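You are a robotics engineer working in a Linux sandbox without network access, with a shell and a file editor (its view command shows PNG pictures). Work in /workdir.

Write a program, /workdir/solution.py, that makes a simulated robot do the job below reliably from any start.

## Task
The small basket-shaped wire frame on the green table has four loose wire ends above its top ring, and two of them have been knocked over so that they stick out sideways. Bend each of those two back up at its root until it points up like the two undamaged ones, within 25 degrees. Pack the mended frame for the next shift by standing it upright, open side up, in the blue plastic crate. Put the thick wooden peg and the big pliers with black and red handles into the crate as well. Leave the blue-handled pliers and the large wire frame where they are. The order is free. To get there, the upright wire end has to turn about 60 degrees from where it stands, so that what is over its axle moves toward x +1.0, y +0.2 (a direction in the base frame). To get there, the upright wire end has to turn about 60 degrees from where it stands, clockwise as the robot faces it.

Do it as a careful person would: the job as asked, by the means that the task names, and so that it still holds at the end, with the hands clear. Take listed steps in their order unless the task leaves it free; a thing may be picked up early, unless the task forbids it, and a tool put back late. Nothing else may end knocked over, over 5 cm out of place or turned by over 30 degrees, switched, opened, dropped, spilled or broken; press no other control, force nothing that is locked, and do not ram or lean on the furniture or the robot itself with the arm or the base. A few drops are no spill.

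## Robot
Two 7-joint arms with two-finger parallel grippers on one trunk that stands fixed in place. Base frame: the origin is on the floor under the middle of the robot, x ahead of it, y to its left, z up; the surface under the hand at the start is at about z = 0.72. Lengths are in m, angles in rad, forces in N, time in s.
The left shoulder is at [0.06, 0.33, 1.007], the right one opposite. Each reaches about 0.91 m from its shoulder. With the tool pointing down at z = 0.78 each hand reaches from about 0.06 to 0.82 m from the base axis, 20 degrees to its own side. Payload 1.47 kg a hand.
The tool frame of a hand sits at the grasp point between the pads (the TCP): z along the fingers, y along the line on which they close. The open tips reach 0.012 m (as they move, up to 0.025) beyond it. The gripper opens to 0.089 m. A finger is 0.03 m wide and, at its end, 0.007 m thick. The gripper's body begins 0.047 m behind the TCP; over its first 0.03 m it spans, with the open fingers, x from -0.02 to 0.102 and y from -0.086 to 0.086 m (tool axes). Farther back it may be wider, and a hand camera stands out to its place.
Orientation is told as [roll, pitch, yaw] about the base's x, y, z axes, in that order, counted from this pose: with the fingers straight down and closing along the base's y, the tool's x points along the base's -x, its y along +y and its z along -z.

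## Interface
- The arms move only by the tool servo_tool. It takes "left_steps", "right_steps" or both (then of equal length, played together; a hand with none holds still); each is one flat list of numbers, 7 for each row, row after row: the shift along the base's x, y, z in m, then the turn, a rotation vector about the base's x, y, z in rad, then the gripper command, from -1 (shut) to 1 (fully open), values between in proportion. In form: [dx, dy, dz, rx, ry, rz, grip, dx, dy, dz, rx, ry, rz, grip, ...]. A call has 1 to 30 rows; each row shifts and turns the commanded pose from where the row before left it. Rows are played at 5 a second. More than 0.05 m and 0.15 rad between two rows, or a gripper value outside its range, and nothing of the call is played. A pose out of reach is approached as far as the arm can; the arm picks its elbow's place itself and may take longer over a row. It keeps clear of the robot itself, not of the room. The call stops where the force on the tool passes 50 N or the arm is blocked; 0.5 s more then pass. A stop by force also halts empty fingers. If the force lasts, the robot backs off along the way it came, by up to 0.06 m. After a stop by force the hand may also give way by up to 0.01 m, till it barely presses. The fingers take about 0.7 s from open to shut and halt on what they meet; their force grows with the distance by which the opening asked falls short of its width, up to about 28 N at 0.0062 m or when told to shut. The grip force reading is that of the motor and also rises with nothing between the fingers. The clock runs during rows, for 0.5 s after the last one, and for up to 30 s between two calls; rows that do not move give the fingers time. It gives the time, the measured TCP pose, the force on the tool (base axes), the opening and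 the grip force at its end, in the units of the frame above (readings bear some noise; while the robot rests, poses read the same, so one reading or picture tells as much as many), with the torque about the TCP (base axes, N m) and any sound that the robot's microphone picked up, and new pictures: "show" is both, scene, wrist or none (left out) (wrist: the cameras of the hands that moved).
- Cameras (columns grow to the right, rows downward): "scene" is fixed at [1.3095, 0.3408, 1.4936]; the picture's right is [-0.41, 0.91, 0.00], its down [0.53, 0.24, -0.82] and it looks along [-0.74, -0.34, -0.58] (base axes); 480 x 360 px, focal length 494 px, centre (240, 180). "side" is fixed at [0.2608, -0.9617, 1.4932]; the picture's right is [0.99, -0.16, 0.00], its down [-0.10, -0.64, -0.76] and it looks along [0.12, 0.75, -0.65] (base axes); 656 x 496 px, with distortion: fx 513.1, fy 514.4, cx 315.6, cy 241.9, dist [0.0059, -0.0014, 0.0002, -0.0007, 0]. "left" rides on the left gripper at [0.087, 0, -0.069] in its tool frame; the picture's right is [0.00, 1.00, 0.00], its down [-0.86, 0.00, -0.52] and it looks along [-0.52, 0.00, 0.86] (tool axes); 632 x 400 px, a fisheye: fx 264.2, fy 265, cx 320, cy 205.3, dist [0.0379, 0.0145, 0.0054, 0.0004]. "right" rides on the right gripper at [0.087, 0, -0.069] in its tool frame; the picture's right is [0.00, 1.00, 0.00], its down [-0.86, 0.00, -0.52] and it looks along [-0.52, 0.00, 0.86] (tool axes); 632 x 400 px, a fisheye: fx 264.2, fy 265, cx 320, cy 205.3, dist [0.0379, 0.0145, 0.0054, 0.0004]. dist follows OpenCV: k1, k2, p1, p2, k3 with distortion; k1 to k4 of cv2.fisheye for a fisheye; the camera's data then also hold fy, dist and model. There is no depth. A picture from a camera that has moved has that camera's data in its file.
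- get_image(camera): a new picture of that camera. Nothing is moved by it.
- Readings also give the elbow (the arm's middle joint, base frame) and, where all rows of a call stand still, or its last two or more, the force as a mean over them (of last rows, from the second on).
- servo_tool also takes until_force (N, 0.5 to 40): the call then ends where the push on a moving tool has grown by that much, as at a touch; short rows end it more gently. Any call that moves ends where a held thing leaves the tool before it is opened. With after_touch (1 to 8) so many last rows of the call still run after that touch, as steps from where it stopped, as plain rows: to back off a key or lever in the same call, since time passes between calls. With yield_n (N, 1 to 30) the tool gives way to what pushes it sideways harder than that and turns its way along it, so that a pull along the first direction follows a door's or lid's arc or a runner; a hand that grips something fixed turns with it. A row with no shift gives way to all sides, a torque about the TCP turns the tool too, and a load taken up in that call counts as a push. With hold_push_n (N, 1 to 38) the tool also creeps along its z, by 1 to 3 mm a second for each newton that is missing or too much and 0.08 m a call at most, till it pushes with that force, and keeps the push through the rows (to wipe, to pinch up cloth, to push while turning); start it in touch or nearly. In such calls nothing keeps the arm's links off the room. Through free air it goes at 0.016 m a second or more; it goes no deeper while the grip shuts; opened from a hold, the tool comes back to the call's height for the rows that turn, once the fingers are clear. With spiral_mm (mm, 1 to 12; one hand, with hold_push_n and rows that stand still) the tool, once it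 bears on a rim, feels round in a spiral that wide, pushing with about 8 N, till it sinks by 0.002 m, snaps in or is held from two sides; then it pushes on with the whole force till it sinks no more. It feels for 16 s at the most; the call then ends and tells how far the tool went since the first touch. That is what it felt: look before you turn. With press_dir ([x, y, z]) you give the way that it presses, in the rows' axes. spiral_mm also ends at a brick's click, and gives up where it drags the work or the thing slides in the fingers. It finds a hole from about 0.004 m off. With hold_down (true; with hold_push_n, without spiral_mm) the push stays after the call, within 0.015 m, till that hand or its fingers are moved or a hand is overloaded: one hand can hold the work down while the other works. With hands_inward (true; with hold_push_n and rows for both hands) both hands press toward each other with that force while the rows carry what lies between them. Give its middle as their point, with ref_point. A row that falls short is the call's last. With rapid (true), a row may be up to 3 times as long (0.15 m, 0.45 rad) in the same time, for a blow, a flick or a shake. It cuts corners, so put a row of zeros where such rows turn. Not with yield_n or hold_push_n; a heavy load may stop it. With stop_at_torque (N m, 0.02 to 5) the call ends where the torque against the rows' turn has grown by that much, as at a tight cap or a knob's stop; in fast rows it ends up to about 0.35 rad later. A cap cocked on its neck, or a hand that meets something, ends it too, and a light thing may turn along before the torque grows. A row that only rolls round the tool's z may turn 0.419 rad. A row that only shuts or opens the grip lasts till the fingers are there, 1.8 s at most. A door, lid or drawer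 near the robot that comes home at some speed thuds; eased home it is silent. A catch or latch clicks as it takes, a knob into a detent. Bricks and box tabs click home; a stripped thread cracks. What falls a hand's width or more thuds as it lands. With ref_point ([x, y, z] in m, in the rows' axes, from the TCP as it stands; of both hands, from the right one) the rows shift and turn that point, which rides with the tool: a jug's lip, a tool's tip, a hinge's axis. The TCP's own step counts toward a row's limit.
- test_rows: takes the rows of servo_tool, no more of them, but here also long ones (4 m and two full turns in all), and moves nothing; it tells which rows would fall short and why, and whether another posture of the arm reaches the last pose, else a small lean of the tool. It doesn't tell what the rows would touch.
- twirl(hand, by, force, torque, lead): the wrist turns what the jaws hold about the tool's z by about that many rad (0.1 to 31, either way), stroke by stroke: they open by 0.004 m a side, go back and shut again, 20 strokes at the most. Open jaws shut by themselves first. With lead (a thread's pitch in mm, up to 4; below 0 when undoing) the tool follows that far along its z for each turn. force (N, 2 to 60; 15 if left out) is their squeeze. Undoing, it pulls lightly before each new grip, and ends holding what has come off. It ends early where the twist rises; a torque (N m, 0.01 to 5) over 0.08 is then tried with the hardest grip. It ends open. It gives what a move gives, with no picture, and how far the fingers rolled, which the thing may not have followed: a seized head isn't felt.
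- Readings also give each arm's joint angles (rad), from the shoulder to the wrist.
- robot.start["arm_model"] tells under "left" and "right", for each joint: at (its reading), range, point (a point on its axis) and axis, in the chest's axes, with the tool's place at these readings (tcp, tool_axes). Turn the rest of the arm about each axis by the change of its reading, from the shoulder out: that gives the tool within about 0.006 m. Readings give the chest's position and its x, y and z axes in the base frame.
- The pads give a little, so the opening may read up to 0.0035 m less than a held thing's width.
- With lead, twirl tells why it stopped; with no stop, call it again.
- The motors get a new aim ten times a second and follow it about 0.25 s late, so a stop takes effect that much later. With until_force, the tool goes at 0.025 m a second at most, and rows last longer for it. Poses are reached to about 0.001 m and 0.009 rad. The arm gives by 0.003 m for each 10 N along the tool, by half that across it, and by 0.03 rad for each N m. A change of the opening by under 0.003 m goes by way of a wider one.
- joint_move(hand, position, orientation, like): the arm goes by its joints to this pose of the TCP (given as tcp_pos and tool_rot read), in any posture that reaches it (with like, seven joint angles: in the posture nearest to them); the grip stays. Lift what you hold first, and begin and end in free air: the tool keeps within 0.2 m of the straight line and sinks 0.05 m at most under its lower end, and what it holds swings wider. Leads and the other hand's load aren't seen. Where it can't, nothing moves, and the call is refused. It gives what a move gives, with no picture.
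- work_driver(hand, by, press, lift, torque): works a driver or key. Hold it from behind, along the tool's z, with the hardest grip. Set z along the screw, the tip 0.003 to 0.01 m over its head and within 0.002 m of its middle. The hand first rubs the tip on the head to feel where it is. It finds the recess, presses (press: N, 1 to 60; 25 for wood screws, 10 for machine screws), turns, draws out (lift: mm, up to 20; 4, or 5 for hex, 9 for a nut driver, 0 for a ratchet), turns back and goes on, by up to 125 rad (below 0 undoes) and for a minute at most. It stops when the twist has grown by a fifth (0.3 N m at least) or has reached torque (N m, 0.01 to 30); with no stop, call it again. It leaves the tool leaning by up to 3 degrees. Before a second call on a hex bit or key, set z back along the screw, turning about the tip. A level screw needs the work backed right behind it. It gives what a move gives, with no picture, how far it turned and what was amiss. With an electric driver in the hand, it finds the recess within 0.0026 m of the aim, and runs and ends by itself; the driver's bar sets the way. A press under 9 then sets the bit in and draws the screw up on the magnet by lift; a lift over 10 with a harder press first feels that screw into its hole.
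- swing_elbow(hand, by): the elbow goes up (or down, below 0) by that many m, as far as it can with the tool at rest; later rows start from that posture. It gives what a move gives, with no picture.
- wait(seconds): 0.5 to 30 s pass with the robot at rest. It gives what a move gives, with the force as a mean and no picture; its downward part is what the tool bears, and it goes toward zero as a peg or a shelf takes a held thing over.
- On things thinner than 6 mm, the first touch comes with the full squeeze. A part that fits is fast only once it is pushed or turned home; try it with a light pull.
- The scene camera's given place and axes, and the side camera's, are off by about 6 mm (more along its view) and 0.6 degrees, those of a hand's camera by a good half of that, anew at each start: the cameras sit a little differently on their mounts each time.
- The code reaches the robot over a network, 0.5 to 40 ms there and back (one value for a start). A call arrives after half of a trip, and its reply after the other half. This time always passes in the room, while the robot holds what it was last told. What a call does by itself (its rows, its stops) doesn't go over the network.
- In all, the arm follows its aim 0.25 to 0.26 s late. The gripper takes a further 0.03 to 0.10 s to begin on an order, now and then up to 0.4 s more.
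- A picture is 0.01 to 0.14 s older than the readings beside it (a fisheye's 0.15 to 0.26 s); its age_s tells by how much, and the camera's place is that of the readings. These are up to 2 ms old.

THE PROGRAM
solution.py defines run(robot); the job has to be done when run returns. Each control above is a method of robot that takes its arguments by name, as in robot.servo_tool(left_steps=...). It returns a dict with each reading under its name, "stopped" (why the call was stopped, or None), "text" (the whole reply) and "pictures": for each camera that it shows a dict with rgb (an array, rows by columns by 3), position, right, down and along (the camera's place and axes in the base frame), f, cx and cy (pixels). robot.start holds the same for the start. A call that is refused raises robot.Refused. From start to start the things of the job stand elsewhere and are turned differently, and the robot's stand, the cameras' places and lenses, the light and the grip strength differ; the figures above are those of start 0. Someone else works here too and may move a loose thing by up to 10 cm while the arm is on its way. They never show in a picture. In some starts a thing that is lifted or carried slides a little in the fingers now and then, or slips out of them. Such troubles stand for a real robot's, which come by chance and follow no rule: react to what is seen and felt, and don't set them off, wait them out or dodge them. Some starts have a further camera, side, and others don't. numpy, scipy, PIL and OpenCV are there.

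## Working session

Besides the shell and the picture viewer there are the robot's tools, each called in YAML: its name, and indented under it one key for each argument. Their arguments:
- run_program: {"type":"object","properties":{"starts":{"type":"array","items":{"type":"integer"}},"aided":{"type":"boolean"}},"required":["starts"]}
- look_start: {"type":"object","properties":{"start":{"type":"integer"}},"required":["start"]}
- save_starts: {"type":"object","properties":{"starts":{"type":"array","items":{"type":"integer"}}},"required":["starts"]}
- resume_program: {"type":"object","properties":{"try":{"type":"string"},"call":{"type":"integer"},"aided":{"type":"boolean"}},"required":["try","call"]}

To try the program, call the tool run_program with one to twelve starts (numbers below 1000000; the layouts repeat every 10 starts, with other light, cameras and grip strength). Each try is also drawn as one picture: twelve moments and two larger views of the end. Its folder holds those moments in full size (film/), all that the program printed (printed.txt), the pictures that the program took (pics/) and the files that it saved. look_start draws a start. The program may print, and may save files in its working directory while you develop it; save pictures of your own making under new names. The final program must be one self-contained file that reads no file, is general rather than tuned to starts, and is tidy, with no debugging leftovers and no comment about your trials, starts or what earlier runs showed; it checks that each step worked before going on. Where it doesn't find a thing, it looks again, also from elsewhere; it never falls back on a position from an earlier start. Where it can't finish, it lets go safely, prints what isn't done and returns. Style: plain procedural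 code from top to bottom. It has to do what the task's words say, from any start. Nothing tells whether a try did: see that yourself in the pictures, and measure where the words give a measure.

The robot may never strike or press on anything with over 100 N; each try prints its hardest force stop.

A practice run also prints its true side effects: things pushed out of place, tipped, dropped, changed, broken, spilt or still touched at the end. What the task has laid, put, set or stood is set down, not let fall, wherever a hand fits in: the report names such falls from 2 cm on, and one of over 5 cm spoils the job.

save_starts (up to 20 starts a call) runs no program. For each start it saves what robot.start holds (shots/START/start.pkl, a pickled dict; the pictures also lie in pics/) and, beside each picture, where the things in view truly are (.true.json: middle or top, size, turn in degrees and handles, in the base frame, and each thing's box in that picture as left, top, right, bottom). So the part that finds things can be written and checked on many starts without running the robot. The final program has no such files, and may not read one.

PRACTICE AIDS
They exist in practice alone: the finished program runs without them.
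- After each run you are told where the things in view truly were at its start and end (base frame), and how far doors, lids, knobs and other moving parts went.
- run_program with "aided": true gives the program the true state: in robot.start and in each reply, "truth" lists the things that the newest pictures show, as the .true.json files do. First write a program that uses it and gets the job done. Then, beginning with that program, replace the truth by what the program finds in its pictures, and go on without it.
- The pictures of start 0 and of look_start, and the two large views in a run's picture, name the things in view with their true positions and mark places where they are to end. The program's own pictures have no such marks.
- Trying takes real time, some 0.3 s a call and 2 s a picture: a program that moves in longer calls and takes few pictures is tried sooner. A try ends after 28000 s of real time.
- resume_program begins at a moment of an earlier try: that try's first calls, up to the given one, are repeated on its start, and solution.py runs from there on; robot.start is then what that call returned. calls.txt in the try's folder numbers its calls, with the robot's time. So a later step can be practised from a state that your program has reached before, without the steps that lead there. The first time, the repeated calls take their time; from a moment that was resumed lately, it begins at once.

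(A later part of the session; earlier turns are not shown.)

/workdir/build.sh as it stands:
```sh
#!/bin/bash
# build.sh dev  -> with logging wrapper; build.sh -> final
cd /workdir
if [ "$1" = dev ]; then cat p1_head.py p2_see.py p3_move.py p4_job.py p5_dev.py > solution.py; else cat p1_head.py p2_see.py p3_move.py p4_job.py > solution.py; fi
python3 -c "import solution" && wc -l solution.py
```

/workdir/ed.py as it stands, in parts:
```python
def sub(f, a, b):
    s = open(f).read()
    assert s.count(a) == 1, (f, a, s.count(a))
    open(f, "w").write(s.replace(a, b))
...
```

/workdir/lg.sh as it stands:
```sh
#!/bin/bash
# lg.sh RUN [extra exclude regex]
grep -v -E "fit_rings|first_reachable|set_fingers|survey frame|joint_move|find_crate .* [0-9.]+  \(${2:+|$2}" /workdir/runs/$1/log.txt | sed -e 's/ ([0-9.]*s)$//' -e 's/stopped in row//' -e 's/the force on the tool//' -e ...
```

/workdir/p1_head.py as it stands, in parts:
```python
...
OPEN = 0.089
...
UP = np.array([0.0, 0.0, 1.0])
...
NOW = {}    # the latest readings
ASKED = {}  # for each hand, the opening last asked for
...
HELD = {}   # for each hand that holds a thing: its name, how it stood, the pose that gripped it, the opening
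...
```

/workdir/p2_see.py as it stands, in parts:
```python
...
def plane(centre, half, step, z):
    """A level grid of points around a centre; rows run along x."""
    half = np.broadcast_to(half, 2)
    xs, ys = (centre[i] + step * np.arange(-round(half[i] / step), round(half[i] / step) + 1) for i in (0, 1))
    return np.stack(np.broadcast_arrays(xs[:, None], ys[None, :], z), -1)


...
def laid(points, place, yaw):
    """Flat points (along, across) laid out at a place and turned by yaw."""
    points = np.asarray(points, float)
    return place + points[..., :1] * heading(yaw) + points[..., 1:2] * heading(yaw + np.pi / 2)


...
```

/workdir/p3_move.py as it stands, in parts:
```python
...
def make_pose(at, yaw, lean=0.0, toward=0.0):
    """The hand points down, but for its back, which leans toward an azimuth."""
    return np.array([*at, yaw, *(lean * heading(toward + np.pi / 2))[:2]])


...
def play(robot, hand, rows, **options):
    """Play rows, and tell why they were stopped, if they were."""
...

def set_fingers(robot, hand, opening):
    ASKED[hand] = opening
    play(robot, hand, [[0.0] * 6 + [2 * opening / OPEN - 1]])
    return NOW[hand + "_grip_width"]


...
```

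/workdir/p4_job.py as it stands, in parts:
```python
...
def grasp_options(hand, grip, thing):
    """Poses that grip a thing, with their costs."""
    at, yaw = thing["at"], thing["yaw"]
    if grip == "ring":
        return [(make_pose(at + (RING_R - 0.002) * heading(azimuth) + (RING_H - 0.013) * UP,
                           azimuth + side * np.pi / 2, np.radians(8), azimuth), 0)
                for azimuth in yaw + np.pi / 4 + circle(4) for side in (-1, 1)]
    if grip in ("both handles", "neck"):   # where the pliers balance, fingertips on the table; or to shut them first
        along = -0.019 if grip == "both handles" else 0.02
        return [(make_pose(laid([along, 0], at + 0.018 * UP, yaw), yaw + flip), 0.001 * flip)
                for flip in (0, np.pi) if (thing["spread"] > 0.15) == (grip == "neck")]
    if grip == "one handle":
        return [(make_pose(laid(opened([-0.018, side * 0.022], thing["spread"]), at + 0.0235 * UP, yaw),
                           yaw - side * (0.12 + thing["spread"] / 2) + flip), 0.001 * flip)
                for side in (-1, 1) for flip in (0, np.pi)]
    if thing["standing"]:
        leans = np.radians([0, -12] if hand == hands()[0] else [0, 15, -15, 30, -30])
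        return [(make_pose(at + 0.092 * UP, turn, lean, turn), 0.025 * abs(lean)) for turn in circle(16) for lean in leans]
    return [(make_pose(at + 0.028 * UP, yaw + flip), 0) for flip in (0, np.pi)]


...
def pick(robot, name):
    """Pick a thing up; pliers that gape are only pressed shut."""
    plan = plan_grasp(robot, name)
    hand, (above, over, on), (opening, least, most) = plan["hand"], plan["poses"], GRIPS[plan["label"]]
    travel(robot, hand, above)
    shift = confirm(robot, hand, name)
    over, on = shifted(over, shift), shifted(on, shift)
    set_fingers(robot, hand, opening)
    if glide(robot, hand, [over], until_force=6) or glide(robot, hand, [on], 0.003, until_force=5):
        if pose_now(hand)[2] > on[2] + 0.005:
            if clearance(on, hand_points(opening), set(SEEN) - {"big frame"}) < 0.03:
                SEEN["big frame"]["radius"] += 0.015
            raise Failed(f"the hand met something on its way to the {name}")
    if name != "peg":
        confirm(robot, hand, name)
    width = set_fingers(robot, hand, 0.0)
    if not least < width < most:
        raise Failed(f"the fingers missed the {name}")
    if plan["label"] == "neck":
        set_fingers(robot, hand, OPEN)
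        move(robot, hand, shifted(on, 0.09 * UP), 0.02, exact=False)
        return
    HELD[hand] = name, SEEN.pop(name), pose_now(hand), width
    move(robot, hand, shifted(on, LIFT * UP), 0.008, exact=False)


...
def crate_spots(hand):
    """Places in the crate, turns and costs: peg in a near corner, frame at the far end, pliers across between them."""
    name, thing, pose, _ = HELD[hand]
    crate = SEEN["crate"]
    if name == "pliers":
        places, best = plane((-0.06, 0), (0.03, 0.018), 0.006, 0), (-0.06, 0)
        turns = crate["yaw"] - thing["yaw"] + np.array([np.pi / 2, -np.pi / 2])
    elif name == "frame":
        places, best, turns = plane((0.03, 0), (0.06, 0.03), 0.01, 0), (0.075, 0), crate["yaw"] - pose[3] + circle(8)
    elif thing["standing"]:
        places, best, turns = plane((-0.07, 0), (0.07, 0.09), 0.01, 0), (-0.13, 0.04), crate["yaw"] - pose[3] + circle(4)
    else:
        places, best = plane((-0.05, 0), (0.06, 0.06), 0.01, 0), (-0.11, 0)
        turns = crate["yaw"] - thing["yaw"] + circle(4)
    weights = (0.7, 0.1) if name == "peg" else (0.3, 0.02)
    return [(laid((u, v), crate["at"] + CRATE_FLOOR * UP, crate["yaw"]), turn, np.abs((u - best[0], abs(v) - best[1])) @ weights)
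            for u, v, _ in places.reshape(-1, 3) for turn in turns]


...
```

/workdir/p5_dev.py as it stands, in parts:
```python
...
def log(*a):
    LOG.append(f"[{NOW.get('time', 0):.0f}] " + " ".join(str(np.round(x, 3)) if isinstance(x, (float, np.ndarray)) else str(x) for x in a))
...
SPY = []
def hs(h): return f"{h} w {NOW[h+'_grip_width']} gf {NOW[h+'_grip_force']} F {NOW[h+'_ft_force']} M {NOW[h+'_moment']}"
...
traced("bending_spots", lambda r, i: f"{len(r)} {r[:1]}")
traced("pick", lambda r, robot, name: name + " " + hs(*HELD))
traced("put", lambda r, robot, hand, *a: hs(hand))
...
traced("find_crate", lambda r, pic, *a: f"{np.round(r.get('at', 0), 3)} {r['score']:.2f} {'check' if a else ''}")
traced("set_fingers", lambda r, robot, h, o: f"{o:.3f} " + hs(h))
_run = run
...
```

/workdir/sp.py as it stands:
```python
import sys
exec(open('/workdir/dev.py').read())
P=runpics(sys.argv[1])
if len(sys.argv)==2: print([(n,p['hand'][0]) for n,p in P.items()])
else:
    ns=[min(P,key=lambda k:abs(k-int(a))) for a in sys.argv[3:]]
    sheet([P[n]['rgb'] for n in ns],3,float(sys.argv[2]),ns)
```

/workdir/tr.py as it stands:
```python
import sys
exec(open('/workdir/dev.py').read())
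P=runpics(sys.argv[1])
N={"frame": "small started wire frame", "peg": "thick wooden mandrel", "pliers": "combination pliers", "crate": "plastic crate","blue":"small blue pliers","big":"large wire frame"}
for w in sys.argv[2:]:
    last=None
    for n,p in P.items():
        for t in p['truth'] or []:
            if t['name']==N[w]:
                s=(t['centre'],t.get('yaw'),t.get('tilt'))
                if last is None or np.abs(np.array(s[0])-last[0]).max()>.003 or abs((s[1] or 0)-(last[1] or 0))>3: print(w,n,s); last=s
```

View /workdir/v/m.png

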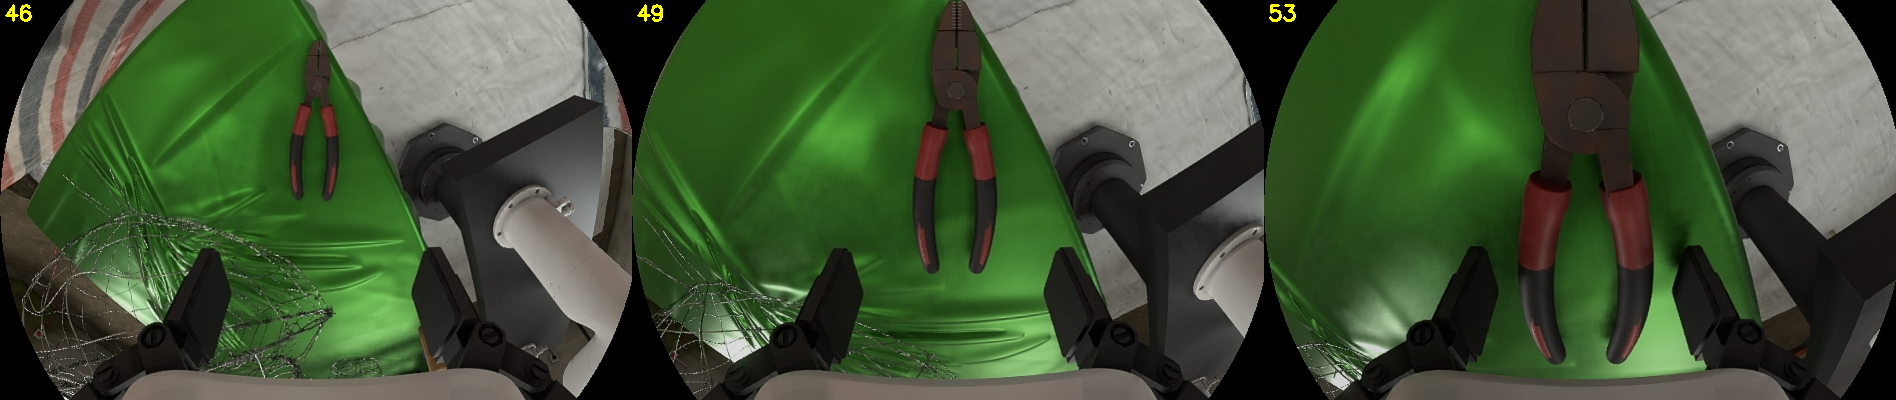

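```bash
cd /workdir && cat > solution.py <<'E'
def run(robot):
    r = robot.get_image(camera="left")
    print([ (t["centre"], t.get("yaw")) for t in r["truth"] if "combination" in t["name"]])
E
echo ok
```

```text
ok
```

resume_program:
  try: "018_start4"
  call: 56
  aided: true

```text
start 4: the program ran to its end; ended at 110 s after 1 calls; force stops 0; side effects: none; picture: runs/019_start4/film.png
truly, at the start (base frame, m): small started wire frame middle [0.54, 0.0, 0.77], turned 180.0 degrees; crate top [0.581, 0.309, 0.733], turned 180.0 degrees; thick wooden mandrel middle [0.529, -0.196, 0.78], turned 122.0 degrees; combination pliers middle [0.261, -0.501, 0.728], turned -91.0 degrees; raised wire end tip middle [0.514, -0.443, 0.987], turned to -0.0 degrees (shut 0.0, open 178.0); raised wire end middle middle [0.495, -0.458, 0.977], turned to 0.0 degrees (shut 0.0, open 178.0)
truly, at the end (base frame, m): small started wire frame middle [0.54, 0.0, 0.77], turned 180.0 degrees; crate top [0.581, 0.309, 0.733], turned 180.0 degrees; thick wooden mandrel middle [0.529, -0.196, 0.78], turned 122.0 degrees; combination pliers middle [0.319, -0.267, 0.728], turned -54.0 degrees; pliers handle middle [0.367, -0.236, 0.728], turned to 32.0 degrees (shut 0.0, open 32.0); straight wire end tip middle [0.493, -0.348, 0.869], turned to -0.0 degrees (shut 0.0, open 178.0); raised wire end middle [0.48, -0.467, 0.966], turned to -0.0 degrees (shut 0.0, open 178.0); raised wire end middle middle [0.495, -0.458, 0.977], turned to 0.0 degrees (shut 0.0, open 178.0); pliers handle middle [0.343, 0.062, 0.726], turned to 6.0 degrees (shut 0.0, open 32.0); raised wire end tip middle [0.514, -0.443, 0.987], turned to -0.0 degrees (shut 0.0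, open 178.0); small blue pliers middle [0.319, 0.05, 0.727], turned -85.0 degrees; large wire frame middle [0.606, -0.516, 0.87], turned 180.0 degrees; short hooked wire end middle middle [0.682, -0.51, 0.988], turned to 0.0 degrees (shut 0.0, open 178.0); short hooked wire end tip middle [0.693, -0.511, 0.997], turned to -0.0 degrees (shut 0.0, open 178.0); long piece of binding wire middle [0.692, 0.104, 0.721]
truly, parts that move: raised wire end tip turns from 0 (shut) to 178 (open) degrees: -0 at the start, -0 to -0 on the way, -0 at the end; raised wire end middle turns from 0 (shut) to 178 (open) degrees: 0 at the start, 0 to 0 on the way, 0 at the end; pliers handle turns from 0 (shut) to 32 (open) degrees: 1 at the start, -0 to 1 on the way, -0 at the end; short hooked wire end tip turns from 0 (shut) to 178 (open) degrees: -0 at the start, -0 to -0 on the way, -0 at the end; pliers handle turns from 0 (shut) to 32 (open) degrees: 1 at the start, 1 to 1 on the way, 1 at the end; pliers handle turns from 0 (shut) to 32 (open) degrees: 6 at the start, 6 to 6 on the way, 6 at the end; long hooked wire end tip turns from 0 (shut) to 178 (open) degrees: 0 at the start, 0 to 0 on the way, 0 at the end; long hooked wire end middle turns from 0 (shut) to 178 (open) degrees: 0 at the start, 0 to 0 on the way, 0 at the end
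[([0.319, -0.267, 0.728], -54.0)]
```

```bash
cd /workdir && cat ed.py && cp p3_move.py p4_job.py bak/ && python3 - <<'E'
from ed import *
sub('p5_dev.py','name + " " + hs(*HELD))','name + " " + (hs(*HELD) if HELD else "nothing held"))')
sub('p3_move.py','''def set_fingers(robot, hand, opening):
    ASKED[hand] = opening
    play(robot, hand, [[0.0] * 6 + [2 * opening / OPEN - 1]])
    return NOW[hand + "_grip_width"]
''','''def set_fingers(robot, hand, *openings):
    """Take the fingers through some openings; give the one that they come to."""
    ASKED[hand] = openings[-1]
    play(robot, hand, [[0.0] * 6 + [2 * opening / OPEN - 1] for opening in openings])
    return NOW[hand + "_grip_width"]
''')
sub('p4_job.py','''    width = set_fingers(robot, hand, 0.0)
    if not least''','''    width = set_fingers(robot, hand, *np.arange(opening - 0.008, least, -0.008), 0.0)
    if not least''')
sub('p4_job.py','''        along = -0.019 if grip == "both handles" else 0.02
        return [(make_pose(laid([along, 0], at + 0.018 * UP, yaw), yaw + flip), 0.001 * flip)''','''        along, height = (-0.019, 0.02) if grip == "both handles" else (0.02, 0.023)
        return [(make_pose(laid([along, 0], at + height * UP, yaw), yaw + flip), 0.001 * flip)''')
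sub('p4_job.py','at + 0.0235 * UP, yaw),','at + 0.0245 * UP, yaw),')
sub('p4_job.py','''        places, best = plane((-0.06, 0), (0.03, 0.018), 0.006, 0), (-0.06, 0)
''','''        best = (-0.06 - 0.07 * thing["spread"], 0)
        places = plane(best, (0.036, 0.018), 0.006, 0)
''')
E
./build.sh dev
```

```text
def sub(f, a, b):
    s = open(f).read()
    assert s.count(a) == 1, (f, a, s.count(a))
    open(f, "w").write(s.replace(a, b))
def between(f, a, b, new):
    s = open(f).read()
    i = s.index(a); j = s.index(b, i)
    open(f, "w").write(s[:i] + new + s[j:])
1361 solution.py
```

run_program:
  starts: [0,4,2,3,6,9]
  aided: true

```text
start 0: the program crashed; ended at 44 s after 29 calls; force stops 0; side effects: mandrel is still touched; picture: runs/020_start0/film.png
truly, at the start (base frame, m): small started wire frame middle [0.64, -0.05, 0.77], turned 180.0 degrees; crate top [0.681, 0.259, 0.733], turned 180.0 degrees; thick wooden mandrel middle [0.37, -0.233, 0.78], turned 87.0 degrees; combination pliers middle [0.423, -0.469, 0.728], turned -98.0 degrees; small blue pliers middle [0.419, 0.0, 0.727], turned -85.0 degrees; pliers handle middle [0.443, 0.012, 0.726], turned to 6.0 degrees (shut 0.0, open 32.0); raised wire end tip middle [0.614, -0.493, 0.987], turned to -0.0 degrees (shut 0.0, open 178.0); raised wire end middle middle [0.595, -0.508, 0.977], turned to 0.0 degrees (shut 0.0, open 178.0); short cut length of wire middle [0.404, 0.31, 0.721]; long cut length of wire middle [0.37, 0.345, 0.721]; middle cut length of wire middle [0.439, 0.33, 0.721]
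truly, at the end (base frame, m): small started wire frame middle [0.64, -0.05, 0.77], turned 180.0 degrees; crate top [0.681, 0.259, 0.733], turned 180.0 degrees; thick wooden mandrel middle [0.37, -0.233, 0.78], turned 87.0 degrees; combination pliers middle [0.423, -0.469, 0.728], turned -98.0 degrees; small blue pliers middle [0.419, 0.0, 0.727], turned -85.0 degrees; pliers handle middle [0.451, -0.459, 0.728], turned to 1.0 degrees (shut 0.0, open 32.0); pliers handle middle [0.443, 0.012, 0.726], turned to 6.0 degrees (shut 0.0, open 32.0); straight wire end tip middle [0.593, -0.398, 0.869], turned to -0.0 degrees (shut 0.0, open 178.0); straight wire end middle middle [0.599, -0.404, 0.86], turned to -0.0 degrees (shut 0.0, open 178.0); raised wire end middle [0.58, -0.517, 0.966], turned to -0.0 degrees (shut 0.0, open 178.0); raised wire end middle middle [0.595, -0.508, 0.977], turned to 0.0 degrees (shut 0.0, open 178.0); raised wire end tip middle [0.614, -0.493, 0.987], turned to -0.0 degrees (shut 0.0, open 178.0)
truly, parts that move: pliers handle turns from 0 (shut) to 32 (open) degrees: 6 at the start, 1 to 6 on the way, 6 at the end; raised wire end tip turns from 0 (shut) to 178 (open) degrees: -0 at the start, -0 to -0 on the way, -0 at the end; raised wire end middle turns from 0 (shut) to 178 (open) degrees: 0 at the start, 0 to 0 on the way, 0 at the end; pliers handle turns from 0 (shut) to 32 (open) degrees: 6 at the start, 6 to 6 on the way, 6 at the end; pliers handle turns from 0 (shut) to 32 (open) degrees: 1 at the start, 1 to 1 on the way, 1 at the end; raised wire end turns from 0 (shut) to 178 (open) degrees: -0 at the start, -0 to -0 on the way, -0 at the end; short hooked wire end middle turns from 0 (shut) to 178 (open) degrees: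 0 at the start, 0 to 0 on the way, 0 at the end; upright wire end tip turns from 0 (shut) to 178 (open) degrees: -0 at the start, -0 to -0 on the way, -0 at the end
Traceback (most recent call last):
  File "solution.py", line 1357, in run
    try: _run(spy)
         ~~~~^^^^^
  File "solution.py", line 1265, in run
    pack(robot, "peg")
    ~~~~^^^^^^^^^^^^^^
  File "solution.py", line 1206, in pack
    return attempts(robot, step, 10)
  File "solution.py", line 1163, in attempts
    if step():
       ~~~~^^
  File "solution.py", line 1200, in step
    pick(robot, name)
    ~~~~^^^^^^^^^^^^^
  File "solution.py", line 1326, in g
    try: r = f(*a, **k)
             ~^^^^^^^^^
  File "solution.py", line 933, in pick
    width = set_fingers(robot, hand, *np.arange(opening - 0.008, least, -0.008), 0.0)
  File "solution.py", line 1329, in g
    log(f"#{SPY[0].n}", fname, after(r, *a, **k), f"({time.process_time() - t:.1f}s)")
                               ~~~~~^^^^^^^^^^^^
TypeError: <lambda>() takes 4 positional arguments but 9 were given

start 4: the program crashed; ended at 71 s after 35 calls; force stops 0; side effects: pliers is still touched; pliers arm is still touched; picture: runs/020_start4/film.png
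truly, at the start (base frame, m): small started wire frame middle [0.54, 0.0, 0.77], turned 180.0 degrees; crate top [0.581, 0.309, 0.733], turned 180.0 degrees; thick wooden mandrel middle [0.529, -0.196, 0.78], turned 122.0 degrees; combination pliers middle [0.261, -0.501, 0.728], turned -91.0 degrees; raised wire end tip middle [0.514, -0.443, 0.987], turned to -0.0 degrees (shut 0.0, open 178.0); raised wire end middle middle [0.495, -0.458, 0.977], turned to 0.0 degrees (shut 0.0, open 178.0)
truly, at the end (base frame, m): small started wire frame middle [0.54, 0.0, 0.77], turned 180.0 degrees; crate top [0.581, 0.309, 0.733], turned 180.0 degrees; thick wooden mandrel middle [0.529, -0.196, 0.78], turned 122.0 degrees; combination pliers middle [0.262, -0.501, 0.728], turned -91.0 degrees; pliers handle middle [0.287, -0.487, 0.728], turned to -0.0 degrees (shut 0.0, open 32.0); straight wire end middle middle [0.499, -0.354, 0.86], turned to -0.0 degrees (shut 0.0, open 178.0); straight wire end middle [0.505, -0.358, 0.855], turned to -0.0 degrees (shut 0.0, open 178.0); straight wire end tip middle [0.493, -0.348, 0.869], turned to -0.0 degrees (shut 0.0, open 178.0); large wire frame middle [0.606, -0.516, 0.87], turned 180.0 degrees; loose rib end middle [0.596, -0.679, 0.757], turned to -0.0 degrees (shut 0.0, open 178.0); loose rib end middle middle [0.589, -0.702, 0.758], turned to -0.0 degrees (shut 0.0, open 178.0); loose rib end tip middle [0.58, -0.73, 0.76], turned to -0.0 degrees (shut 0.0, open 178.0); loose rib end middle [0.612, -0.693, 0.759], turned to -0.0 degrees (shut 0.0, open 178.0); loose rib end middle [0.626, -0.692, 0.766], turned to -0.0 degrees (shut 0.0, open 178.0); loose rib end middle middle [0.609, -0.723, 0.756], turned to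 -0.0 degrees (shut 0.0, open 178.0); wire S-hook middle [0.41, 0.62, 0.722], turned -55.0 degrees
truly, parts that move: raised wire end tip turns from 0 (shut) to 178 (open) degrees: -0 at the start, -0 to -0 on the way, -0 at the end; raised wire end middle turns from 0 (shut) to 178 (open) degrees: 0 at the start, 0 to 0 on the way, 0 at the end; pliers handle turns from 0 (shut) to 32 (open) degrees: 1 at the start, -0 to 6 on the way, -0 at the end; short hooked wire end tip turns from 0 (shut) to 178 (open) degrees: -0 at the start, -0 to -0 on the way, -0 at the end; pliers handle turns from 0 (shut) to 32 (open) degrees: 1 at the start, 1 to 1 on the way, 1 at the end; pliers handle turns from 0 (shut) to 32 (open) degrees: 6 at the start, 6 to 6 on the way, 6 at the end; short hooked wire end middle turns from 0 (shut) to 178 (open) degrees: 0 at the start, 0 to 0 on the way, 0 at the end; long hooked wire end tip turns from 0 (shut) to 178 (open) degrees: 0 at the start, 0 to 0 on the way, 0 at the end
Traceback (most recent call last):
  File "solution.py", line 1357, in run
    try: _run(spy)
         ~~~~^^^^^
  File "solution.py", line 1266, in run
    pack(robot, "pliers")
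    ~~~~^^^^^^^^^^^^^^^^^
  File "solution.py", line 1206, in pack
    return attempts(robot, step, 10)
  File "solution.py", line 1163, in attempts
    if step():
       ~~~~^^
  File "solution.py", line 1200, in step
    pick(robot, name)
    ~~~~^^^^^^^^^^^^^
  File "solution.py", line 1326, in g
    try: r = f(*a, **k)
             ~^^^^^^^^^
  File "solution.py", line 933, in pick
    width = set_fingers(robot, hand, *np.arange(opening - 0.008, least, -0.008), 0.0)
  File "solution.py", line 1329, in g
    log(f"#{SPY[0].n}", fname, after(r, *a, **k), f"({time.process_time() - t:.1f}s)")
                               ~~~~~^^^^^^^^^^^^
TypeError: <lambda>() takes 4 positional arguments but 7 were given

start 2: the program crashed; ended at 53 s after 30 calls; force stops 0; side effects: pliers is still touched; pliers arm is still touched; picture: runs/020_start2/film.png
truly, at the start (base frame, m): small started wire frame middle [0.59, 0.0, 0.77], turned 180.0 degrees; crate top [0.631, 0.309, 0.733], turned 180.0 degrees; thick wooden mandrel middle [0.625, -0.155, 0.78], turned -143.0 degrees; combination pliers middle [0.364, -0.282, 0.728], turned -82.0 degrees; raised wire end tip middle [0.564, -0.443, 0.987], turned to -0.0 degrees (shut 0.0, open 178.0); raised wire end middle middle [0.545, -0.458, 0.977], turned to 0.0 degrees (shut 0.0, open 178.0); pliers handle middle [0.388, -0.264, 0.728], turned to 1.0 degrees (shut 0.0, open 32.0); small blue pliers middle [0.369, 0.05, 0.727], turned -85.0 degrees; pliers handle middle [0.393, 0.062, 0.726], turned to 6.0 degrees (shut 0.0, open 32.0); short cut length of wire middle [0.354, 0.36, 0.721]; middle cut length of wire middle [0.389, 0.38, 0.721]; long cut length of wire middle [0.32, 0.395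, 0.721]
truly, at the end (base frame, m): small started wire frame middle [0.59, 0.0, 0.77], turned 180.0 degrees; crate top [0.631, 0.309, 0.733], turned 180.0 degrees; thick wooden mandrel middle [0.625, -0.155, 0.78], turned -143.0 degrees; combination pliers middle [0.363, -0.282, 0.728], turned -82.0 degrees; pliers handle middle [0.385, -0.265, 0.728], turned to -0.0 degrees (shut 0.0, open 32.0); straight wire end tip middle [0.543, -0.348, 0.869], turned to -0.0 degrees (shut 0.0, open 178.0); raised wire end middle [0.53, -0.467, 0.966], turned to -0.0 degrees (shut 0.0, open 178.0); raised wire end middle middle [0.545, -0.458, 0.977], turned to 0.0 degrees (shut 0.0, open 178.0); raised wire end tip middle [0.564, -0.443, 0.987], turned to -0.0 degrees (shut 0.0, open 178.0); small blue pliers middle [0.369, 0.05, 0.727], turned -85.0 degrees; pliers handle middle [0.393, 0.062, 0.726], turned to 6.0 degrees (shut 0.0, open 32.0); large wire frame middle [0.656, -0.516, 0.87], turned 180.0 degrees
truly, parts that move: raised wire end tip turns from 0 (shut) to 178 (open) degrees: -0 at the start, -0 to -0 on the way, -0 at the end; raised wire end middle turns from 0 (shut) to 178 (open) degrees: 0 at the start, 0 to 0 on the way, 0 at the end; pliers handle turns from 0 (shut) to 32 (open) degrees: 1 at the start, 1 to 1 on the way, 1 at the end; pliers handle turns from 0 (shut) to 32 (open) degrees: 6 at the start, 6 to 6 on the way, 6 at the end; pliers handle turns from 0 (shut) to 32 (open) degrees: 6 at the start, 6 to 6 on the way, 6 at the end; raised wire end turns from 0 (shut) to 178 (open) degrees: -0 at the start, -0 to -0 on the way, -0 at the end; short hooked wire end middle turns from 0 (shut) to 178 (open) degrees: 0 at the start, 0 to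 0 on the way, 0 at the end; upright wire end tip turns from 0 (shut) to 178 (open) degrees: -0 at the start, -0 to -0 on the way, -0 at the end
Traceback (most recent call last):
  File "solution.py", line 1357, in run
    try: _run(spy)
         ~~~~^^^^^
  File "solution.py", line 1266, in run
    pack(robot, "pliers")
    ~~~~^^^^^^^^^^^^^^^^^
  File "solution.py", line 1206, in pack
    return attempts(robot, step, 10)
  File "solution.py", line 1163, in attempts
    if step():
       ~~~~^^
  File "solution.py", line 1200, in step
    pick(robot, name)
    ~~~~^^^^^^^^^^^^^
  File "solution.py", line 1326, in g
    try: r = f(*a, **k)
             ~^^^^^^^^^
  File "solution.py", line 933, in pick
    width = set_fingers(robot, hand, *np.arange(opening - 0.008, least, -0.008), 0.0)
  File "solution.py", line 1329, in g
    log(f"#{SPY[0].n}", fname, after(r, *a, **k), f"({time.process_time() - t:.1f}s)")
                               ~~~~~^^^^^^^^^^^^
TypeError: <lambda>() takes 4 positional arguments but 7 were given

start 3: the program crashed; ended at 68 s after 37 calls; force stops 0; side effects: pliers is still touched; picture: runs/020_start3/film.png
truly, at the start (base frame, m): small started wire frame middle [0.54, 0.0, 0.77], turned 180.0 degrees; crate top [0.581, 0.309, 0.733], turned 180.0 degrees; thick wooden mandrel middle [0.574, -0.229, 0.78], turned 136.0 degrees; combination pliers middle [0.298, -0.547, 0.728], turned -63.0 degrees; raised wire end tip middle [0.514, -0.443, 0.987], turned to -0.0 degrees (shut 0.0, open 178.0)
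truly, at the end (base frame, m): upright wire end middle [0.449, -0.022, 0.823], turned to -60.0 degrees (shut 0.0, open 178.0); small started wire frame middle [0.54, 0.0, 0.77], turned 180.0 degrees; crate top [0.581, 0.309, 0.733], turned 180.0 degrees; thick wooden mandrel middle [0.574, -0.229, 0.78], turned 136.0 degrees; combination pliers middle [0.299, -0.547, 0.728], turned -63.0 degrees; pliers handle middle [0.315, -0.523, 0.728], turned to 0.5 degrees (shut 0.0, open 32.0); straight wire end middle middle [0.499, -0.354, 0.86], turned to -0.0 degrees (shut 0.0, open 178.0); straight wire end middle [0.505, -0.358, 0.855], turned to -0.0 degrees (shut 0.0, open 178.0); straight wire end tip middle [0.493, -0.348, 0.869], turned to -0.0 degrees (shut 0.0, open 178.0); large wire frame middle [0.606, -0.516, 0.87], turned 180.0 degrees; steel parts dish middle [0.33, 0.73, 0.741], turned 180.0 degrees; long cut length of wire middle [0.27, 0.395, 0.721]; middle cut length of wire middle [0.339, 0.38, 0.721]; short cut length of wire middle [0.304, 0.36, 0.721]; small wire hoop middle [0.5, 0.53, 0.721], turned 180.0 degrees
truly, parts that move: raised wire end tip turns from 0 (shut) to 178 (open) degrees: -0 at the start, -0 to -0 on the way, -0 at the end; pliers handle turns from 0 (shut) to 32 (open) degrees: 1 at the start, 0.5 to 6 on the way, 0.5 at the end; pliers handle turns from 0 (shut) to 32 (open) degrees: 1 at the start, 1 to 1 on the way, 1 at the end; pliers handle turns from 0 (shut) to 32 (open) degrees: 6 at the start, 6 to 6 on the way, 6 at the end; raised wire end turns from 0 (shut) to 178 (open) degrees: -0 at the start, -0 to -0 on the way, -0 at the end; raised wire end middle turns from 0 (shut) to 178 (open) degrees: 0 at the start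, 0 to 0 on the way, 0 at the end; short hooked wire end middle turns from 0 (shut) to 178 (open) degrees: 0 at the start, 0 to 0 on the way, 0 at the end; short hooked wire end tip turns from 0 (shut) to 178 (open) degrees: -0 at the start, -0 to -0 on the way, -0 at the end
Traceback (most recent call last):
  File "solution.py", line 1357, in run
    try: _run(spy)
         ~~~~^^^^^
  File "solution.py", line 1266, in run
    pack(robot, "pliers")
    ~~~~^^^^^^^^^^^^^^^^^
  File "solution.py", line 1206, in pack
    return attempts(robot, step, 10)
  File "solution.py", line 1163, in attempts
    if step():
       ~~~~^^
  File "solution.py", line 1200, in step
    pick(robot, name)
    ~~~~^^^^^^^^^^^^^
  File "solution.py", line 1326, in g
    try: r = f(*a, **k)
             ~^^^^^^^^^
  File "solution.py", line 933, in pick
    width = set_fingers(robot, hand, *np.arange(opening - 0.008, least, -0.008), 0.0)
  File "solution.py", line 1329, in g
    log(f"#{SPY[0].n}", fname, after(r, *a, **k), f"({time.process_time() - t:.1f}s)")
                               ~~~~~^^^^^^^^^^^^
TypeError: <lambda>() takes 4 positional arguments but 7 were given

start 6: the program crashed; ended at 55 s after 33 calls; force stops 0; side effects: pliers is still touched; pliers arm is still touched; picture: runs/020_start6/film.png
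truly, at the start (base frame, m): small started wire frame middle [0.54, 0.05, 0.77], turned 180.0 degrees; crate top [0.581, 0.359, 0.733], turned 180.0 degrees; thick wooden mandrel middle [0.571, -0.105, 0.78], turned 142.0 degrees; combination pliers middle [0.315, -0.305, 0.728], turned -89.0 degrees; raised wire end tip middle [0.514, -0.393, 0.987], turned to -0.0 degrees (shut 0.0, open 178.0); raised wire end middle middle [0.495, -0.408, 0.977], turned to 0.0 degrees (shut 0.0, open 178.0)
truly, at the end (base frame, m): small started wire frame middle [0.54, 0.05, 0.77], turned 180.0 degrees; crate top [0.581, 0.359, 0.733], turned 180.0 degrees; thick wooden mandrel middle [0.571, -0.105, 0.78], turned 142.0 degrees; combination pliers middle [0.317, -0.305, 0.728], turned -89.0 degrees; pliers handle middle [0.341, -0.291, 0.728], turned to -0.0 degrees (shut 0.0, open 32.0); straight wire end middle middle [0.499, -0.304, 0.86], turned to -0.0 degrees (shut 0.0, open 178.0); straight wire end tip middle [0.493, -0.298, 0.869], turned to -0.0 degrees (shut 0.0, open 178.0); raised wire end middle [0.48, -0.417, 0.966], turned to -0.0 degrees (shut 0.0, open 178.0); raised wire end middle middle [0.495, -0.408, 0.977], turned to 0.0 degrees (shut 0.0, open 178.0); raised wire end tip middle [0.514, -0.393, 0.987], turned to -0.0 degrees (shut 0.0, open 178.0); large wire frame middle [0.606, -0.466, 0.87], turned 180.0 degrees; small blue pliers middle [0.319, 0.1, 0.727], turned -85.0 degrees; pliers handle middle [0.343, 0.112, 0.726], turned to 6.0 degrees (shut 0.0, open 32.0); short hooked wire end middle middle [0.682, -0.46, 0.988], turned to 0.0 degrees (shut 0.0, open 178.0); short hooked wire end tip middle [0.693, -0.461, 0.997], turned to -0.0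 degrees (shut 0.0, open 178.0)
truly, parts that move: raised wire end tip turns from 0 (shut) to 178 (open) degrees: -0 at the start, -0 to -0 on the way, -0 at the end; raised wire end middle turns from 0 (shut) to 178 (open) degrees: 0 at the start, 0 to 0 on the way, 0 at the end; pliers handle turns from 0 (shut) to 32 (open) degrees: 6 at the start, 6 to 6 on the way, 6 at the end; raised wire end turns from 0 (shut) to 178 (open) degrees: -0 at the start, -0 to -0 on the way, -0 at the end; short hooked wire end middle turns from 0 (shut) to 178 (open) degrees: 0 at the start, 0 to 0 on the way, 0 at the end; short hooked wire end tip turns from 0 (shut) to 178 (open) degrees: -0 at the start, -0 to -0 on the way, -0 at the end; upright wire end turns from 0 (shut) to 178 (open) degrees: -60 at the start, -60 to -60 on the way, -60 at the end; upright wire end tip turns from 0 (shut) to 178 (open) degrees: -0 at the start, -0 to -0 on the way, -0 at the end
Traceback (most recent call last):
  File "solution.py", line 1357, in run
    try: _run(spy)
         ~~~~^^^^^
  File "solution.py", line 1266, in run
    pack(robot, "pliers")
    ~~~~^^^^^^^^^^^^^^^^^
  File "solution.py", line 1206, in pack
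    return attempts(robot, step, 10)
  File "solution.py", line 1163, in attempts
    if step():
       ~~~~^^
  File "solution.py", line 1200, in step
    pick(robot, name)
    ~~~~^^^^^^^^^^^^^
  File "solution.py", line 1326, in g
    try: r = f(*a, **k)
             ~^^^^^^^^^
  File "solution.py", line 933, in pick
    width = set_fingers(robot, hand, *np.arange(opening - 0.008, least, -0.008), 0.0)
  File "solution.py", line 1329, in g
    log(f"#{SPY[0].n}", fname, after(r, *a, **k), f"({time.process_time() - t:.1f}s)")
                               ~~~~~^^^^^^^^^^^^
TypeError: <lambda>() takes 4 positional arguments but 7 were given

start 9: the program crashed; ended at 117 s after 61 calls; force stops 0; side effects: pliers arm is still touched; picture: runs/020_start9/film.png
truly, at the start (base frame, m): small started wire frame middle [0.59, 0.0, 0.77], turned 180.0 degrees; crate top [0.631, 0.309, 0.733], turned 180.0 degrees; thick wooden mandrel middle [0.656, -0.262, 0.78], turned -155.0 degrees; combination pliers middle [0.365, -0.469, 0.728], turned 92.0 degrees; raised wire end tip middle [0.564, -0.443, 0.987], turned to -0.0 degrees (shut 0.0, open 178.0)
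truly, at the end (base frame, m): small started wire frame middle [0.59, 0.0, 0.77], turned 180.0 degrees; crate top [0.631, 0.309, 0.733], turned 180.0 degrees; thick wooden mandrel middle [0.656, -0.262, 0.78], turned -155.0 degrees; combination pliers middle [0.382, -0.431, 0.728], turned 125.0 degrees; pliers handle middle [0.34, -0.461, 0.728], turned to 26.1 degrees (shut 0.0, open 32.0); raised wire end tip middle [0.564, -0.443, 0.987], turned to -0.0 degrees (shut 0.0, open 178.0); large wire frame middle [0.656, -0.516, 0.87], turned 180.0 degrees; steel parts dish middle [0.38, 0.73, 0.741], turned 180.0 degrees; long cut length of wire middle [0.32, 0.395, 0.721]; wire S-hook middle [0.46, 0.62, 0.722], turned -55.0 degrees; middle cut length of wire middle [0.389, 0.38, 0.721]; short cut length of wire middle [0.354, 0.36, 0.721]
truly, parts that move: raised wire end tip turns from 0 (shut) to 178 (open) degrees: -0 at the start, -0 to -0 on the way, -0 at the end; pliers handle turns from 0 (shut) to 32 (open) degrees: 1 at the start, 1 to 26.1 on the way, 26.1 at the end; pliers handle turns from 0 (shut) to 32 (open) degrees: 1 at the start, 1 to 1 on the way, 1 at the end; pliers handle turns from 0 (shut) to 32 (open) degrees: 6 at the start, 6 to 6 on the way, 6 at the end; raised wire end turns from 0 (shut) to 178 (open) degrees: -0 at the start, -0 to -0 on the way, -0 at the end; raised wire end middle turns from 0 (shut) to 178 (open) degrees: 0 at the start, 0 to 0 on the way, 0 at the end; short hooked wire end middle turns from 0 (shut) to 178 (open) degrees: 0 at the start, 0 to 0 on the way, 0 at the end; upright wire end tip turns from 0 (shut) to 178 (open) degrees: -0 at the start, -0 to -0 on the way, -0 at the end
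Trouble: the hand met something on its way to the pliers
Trouble: the pliers is no longer where it was
Traceback (most recent call last):
  File "solution.py", line 1357, in run
    try: _run(spy)
         ~~~~^^^^^
  File "solution.py", line 1266, in run
    pack(robot, "pliers")
    ~~~~^^^^^^^^^^^^^^^^^
  File "solution.py", line 1206, in pack
    return attempts(robot, step, 10)
  File "solution.py", line 1163, in attempts
    if step():
       ~~~~^^
  File "solution.py", line 1200, in step
    pick(robot, name)
    ~~~~^^^^^^^^^^^^^
  File "solution.py", line 1326, in g
    try: r = f(*a, **k)
             ~^^^^^^^^^
  File "solution.py", line 933, in pick
    width = set_fingers(robot, hand, *np.arange(opening - 0.008, least, -0.008), 0.0)
  File "solution.py", line 1329, in g
    log(f"#{SPY[0].n}", fname, after(r, *a, **k), f"({time.process_time() - t:.1f}s)")
                               ~~~~~^^^^^^^^^^^^
TypeError: <lambda>() takes 4 positional arguments but 7 were given
```

```bash
cd /workdir && python3 - <<'E'
from ed import *
sub('p5_dev.py','''        log(f"#{SPY[0].n}", fname, after(r, *a, **k), f"({time.process_time() - t:.1f}s)")
''','''        try: log(f"#{SPY[0].n}", fname, after(r, *a, **k), f"({time.process_time() - t:.1f}s)")
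        except Exception as e: log(fname, "log error", repr(e))
''')
sub('p5_dev.py','lambda r, robot, h, o: f"{o:.3f} "','lambda r, robot, h, *o: f"{o[-1]:.3f} "')
E
./build.sh dev; ./lg.sh 020_start9; python3 tr.py 020_start9 pliers; python3 sp.py 020_start9; for s in 2 3 4 6; do tail -3 runs/020_start$s/calls.txt; done
```

```text
1362 solution.py
[25] #10 locate_crate crate [0.636 0.301] yaw 3 sc 0.95 | true [0.631, 0.308, 0.806] yaw 180.0
[35] #16 locate frame [0.59 0. 0.72] yaw 14 sc 0.88 leans [ 4 65 65 4] sure 0.43 | true [0.59, 0.0, 0.77] yaw 180.0
[44] #20 locate peg [ 0.655 -0.263 ] yaw 0 sc 0.89 standing | true [0.656, -0.262, 0.78] yaw -155.0
[55] #25 locate pliers [ 0.357 -0.471 ] yaw 91 sc 0.88 spread 1 | true [0.365, -0.469, 0.728] yaw 92.0
[55] #26 plan_grasp right one handle [ 0.33 -0.49 0.74 -4.81 0. 0. ] room 0.022
[62] #30 confirm pliers [-0. 0.001] sc 0.92
[67] call 33 10 (right hand): touch [0.3348, -0.4888, 0.7515] {F: [-0.3, 0.0, 0.4] g: 0.1}
[69] pick FAILED the hand met something on its way to the pliers
[76] #38 locate pliers [ 0.366 -0.442 ] yaw 111 sc 0.89 spread 24 | true [0.383, -0.431, 0.728] yaw 125.0
[76] #39 plan_grasp right one handle [ 0.34 -0.47 0.74 -4.68 0. 0. ] room 0.006
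[82] #42 confirm pliers [-0. 0.] sc 0.89
[88] call 45 10 (right hand): touch [0.3354, -0.4666, 0.7445] {F: [0.2, 1.3, -0.7] g: 0.0}
[91] confirm FAILED the pliers is no longer where it was
[91] pick FAILED the pliers is no longer where it was
[99] #51 locate pliers [ 0.367 -0.443 ] yaw 112 sc 0.88 spread 25 | true [0.383, -0.431, 0.728] yaw 125.0
[99] #52 plan_grasp right one handle [ 0.34 -0.47 0.74 -4.66 0. 0. ] room 0.006
[106] #56 confirm pliers [-0.001 0. ] sc 0.90
[114] #60 confirm pliers [0.002 0.002] sc 0.34
pliers 3 ([0.365, -0.469, 0.728], 92.0, 0)
pliers 38 ([0.383, -0.431, 0.728], 125.0, 0)
[(3, 'l'), (6, 'r'), (10, 'l'), (13, 'l'), (16, 'l'), (20, 'r'), (25, 'r'), (30, 'r'), (38, 'r'), (42, 'r'), (46, 'r'), (51, 'r'), (56, 'r'), (60, 'r')]
28 49.2 s servo_tool
29 49.2 s get_image
30 52.8 s servo_tool
35 65.6 s servo_tool
36 65.6 s get_image
37 68.5 s servo_tool
33 67.7 s servo_tool
34 67.7 s get_image
35 71.1 s servo_tool
31 51.5 s servo_tool
32 51.5 s get_image
33 55.0 s servo_tool
```

```bash
cd /workdir && python3 sp.py 020_start9 1.0 25 30 38 42 46 60; grep -n "confirm\|FAILED" runs/020_start9/log.txt
```

```text
18:[62] #30 confirm pliers [-0.     0.001] sc 0.92 (1.0s)
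21:[69] pick FAILED the hand met something on its way to the pliers
27:[82] #42 confirm pliers [-0.  0.] sc 0.89 (1.0s)
30:[91] confirm FAILED the pliers is no longer where it was
31:[91] pick FAILED the pliers is no longer where it was
37:[106] #56 confirm pliers [-0.001  0.   ] sc 0.90 (1.0s)
39:[114] #60 confirm pliers [0.002 0.002] sc 0.34 (0.9s)
```

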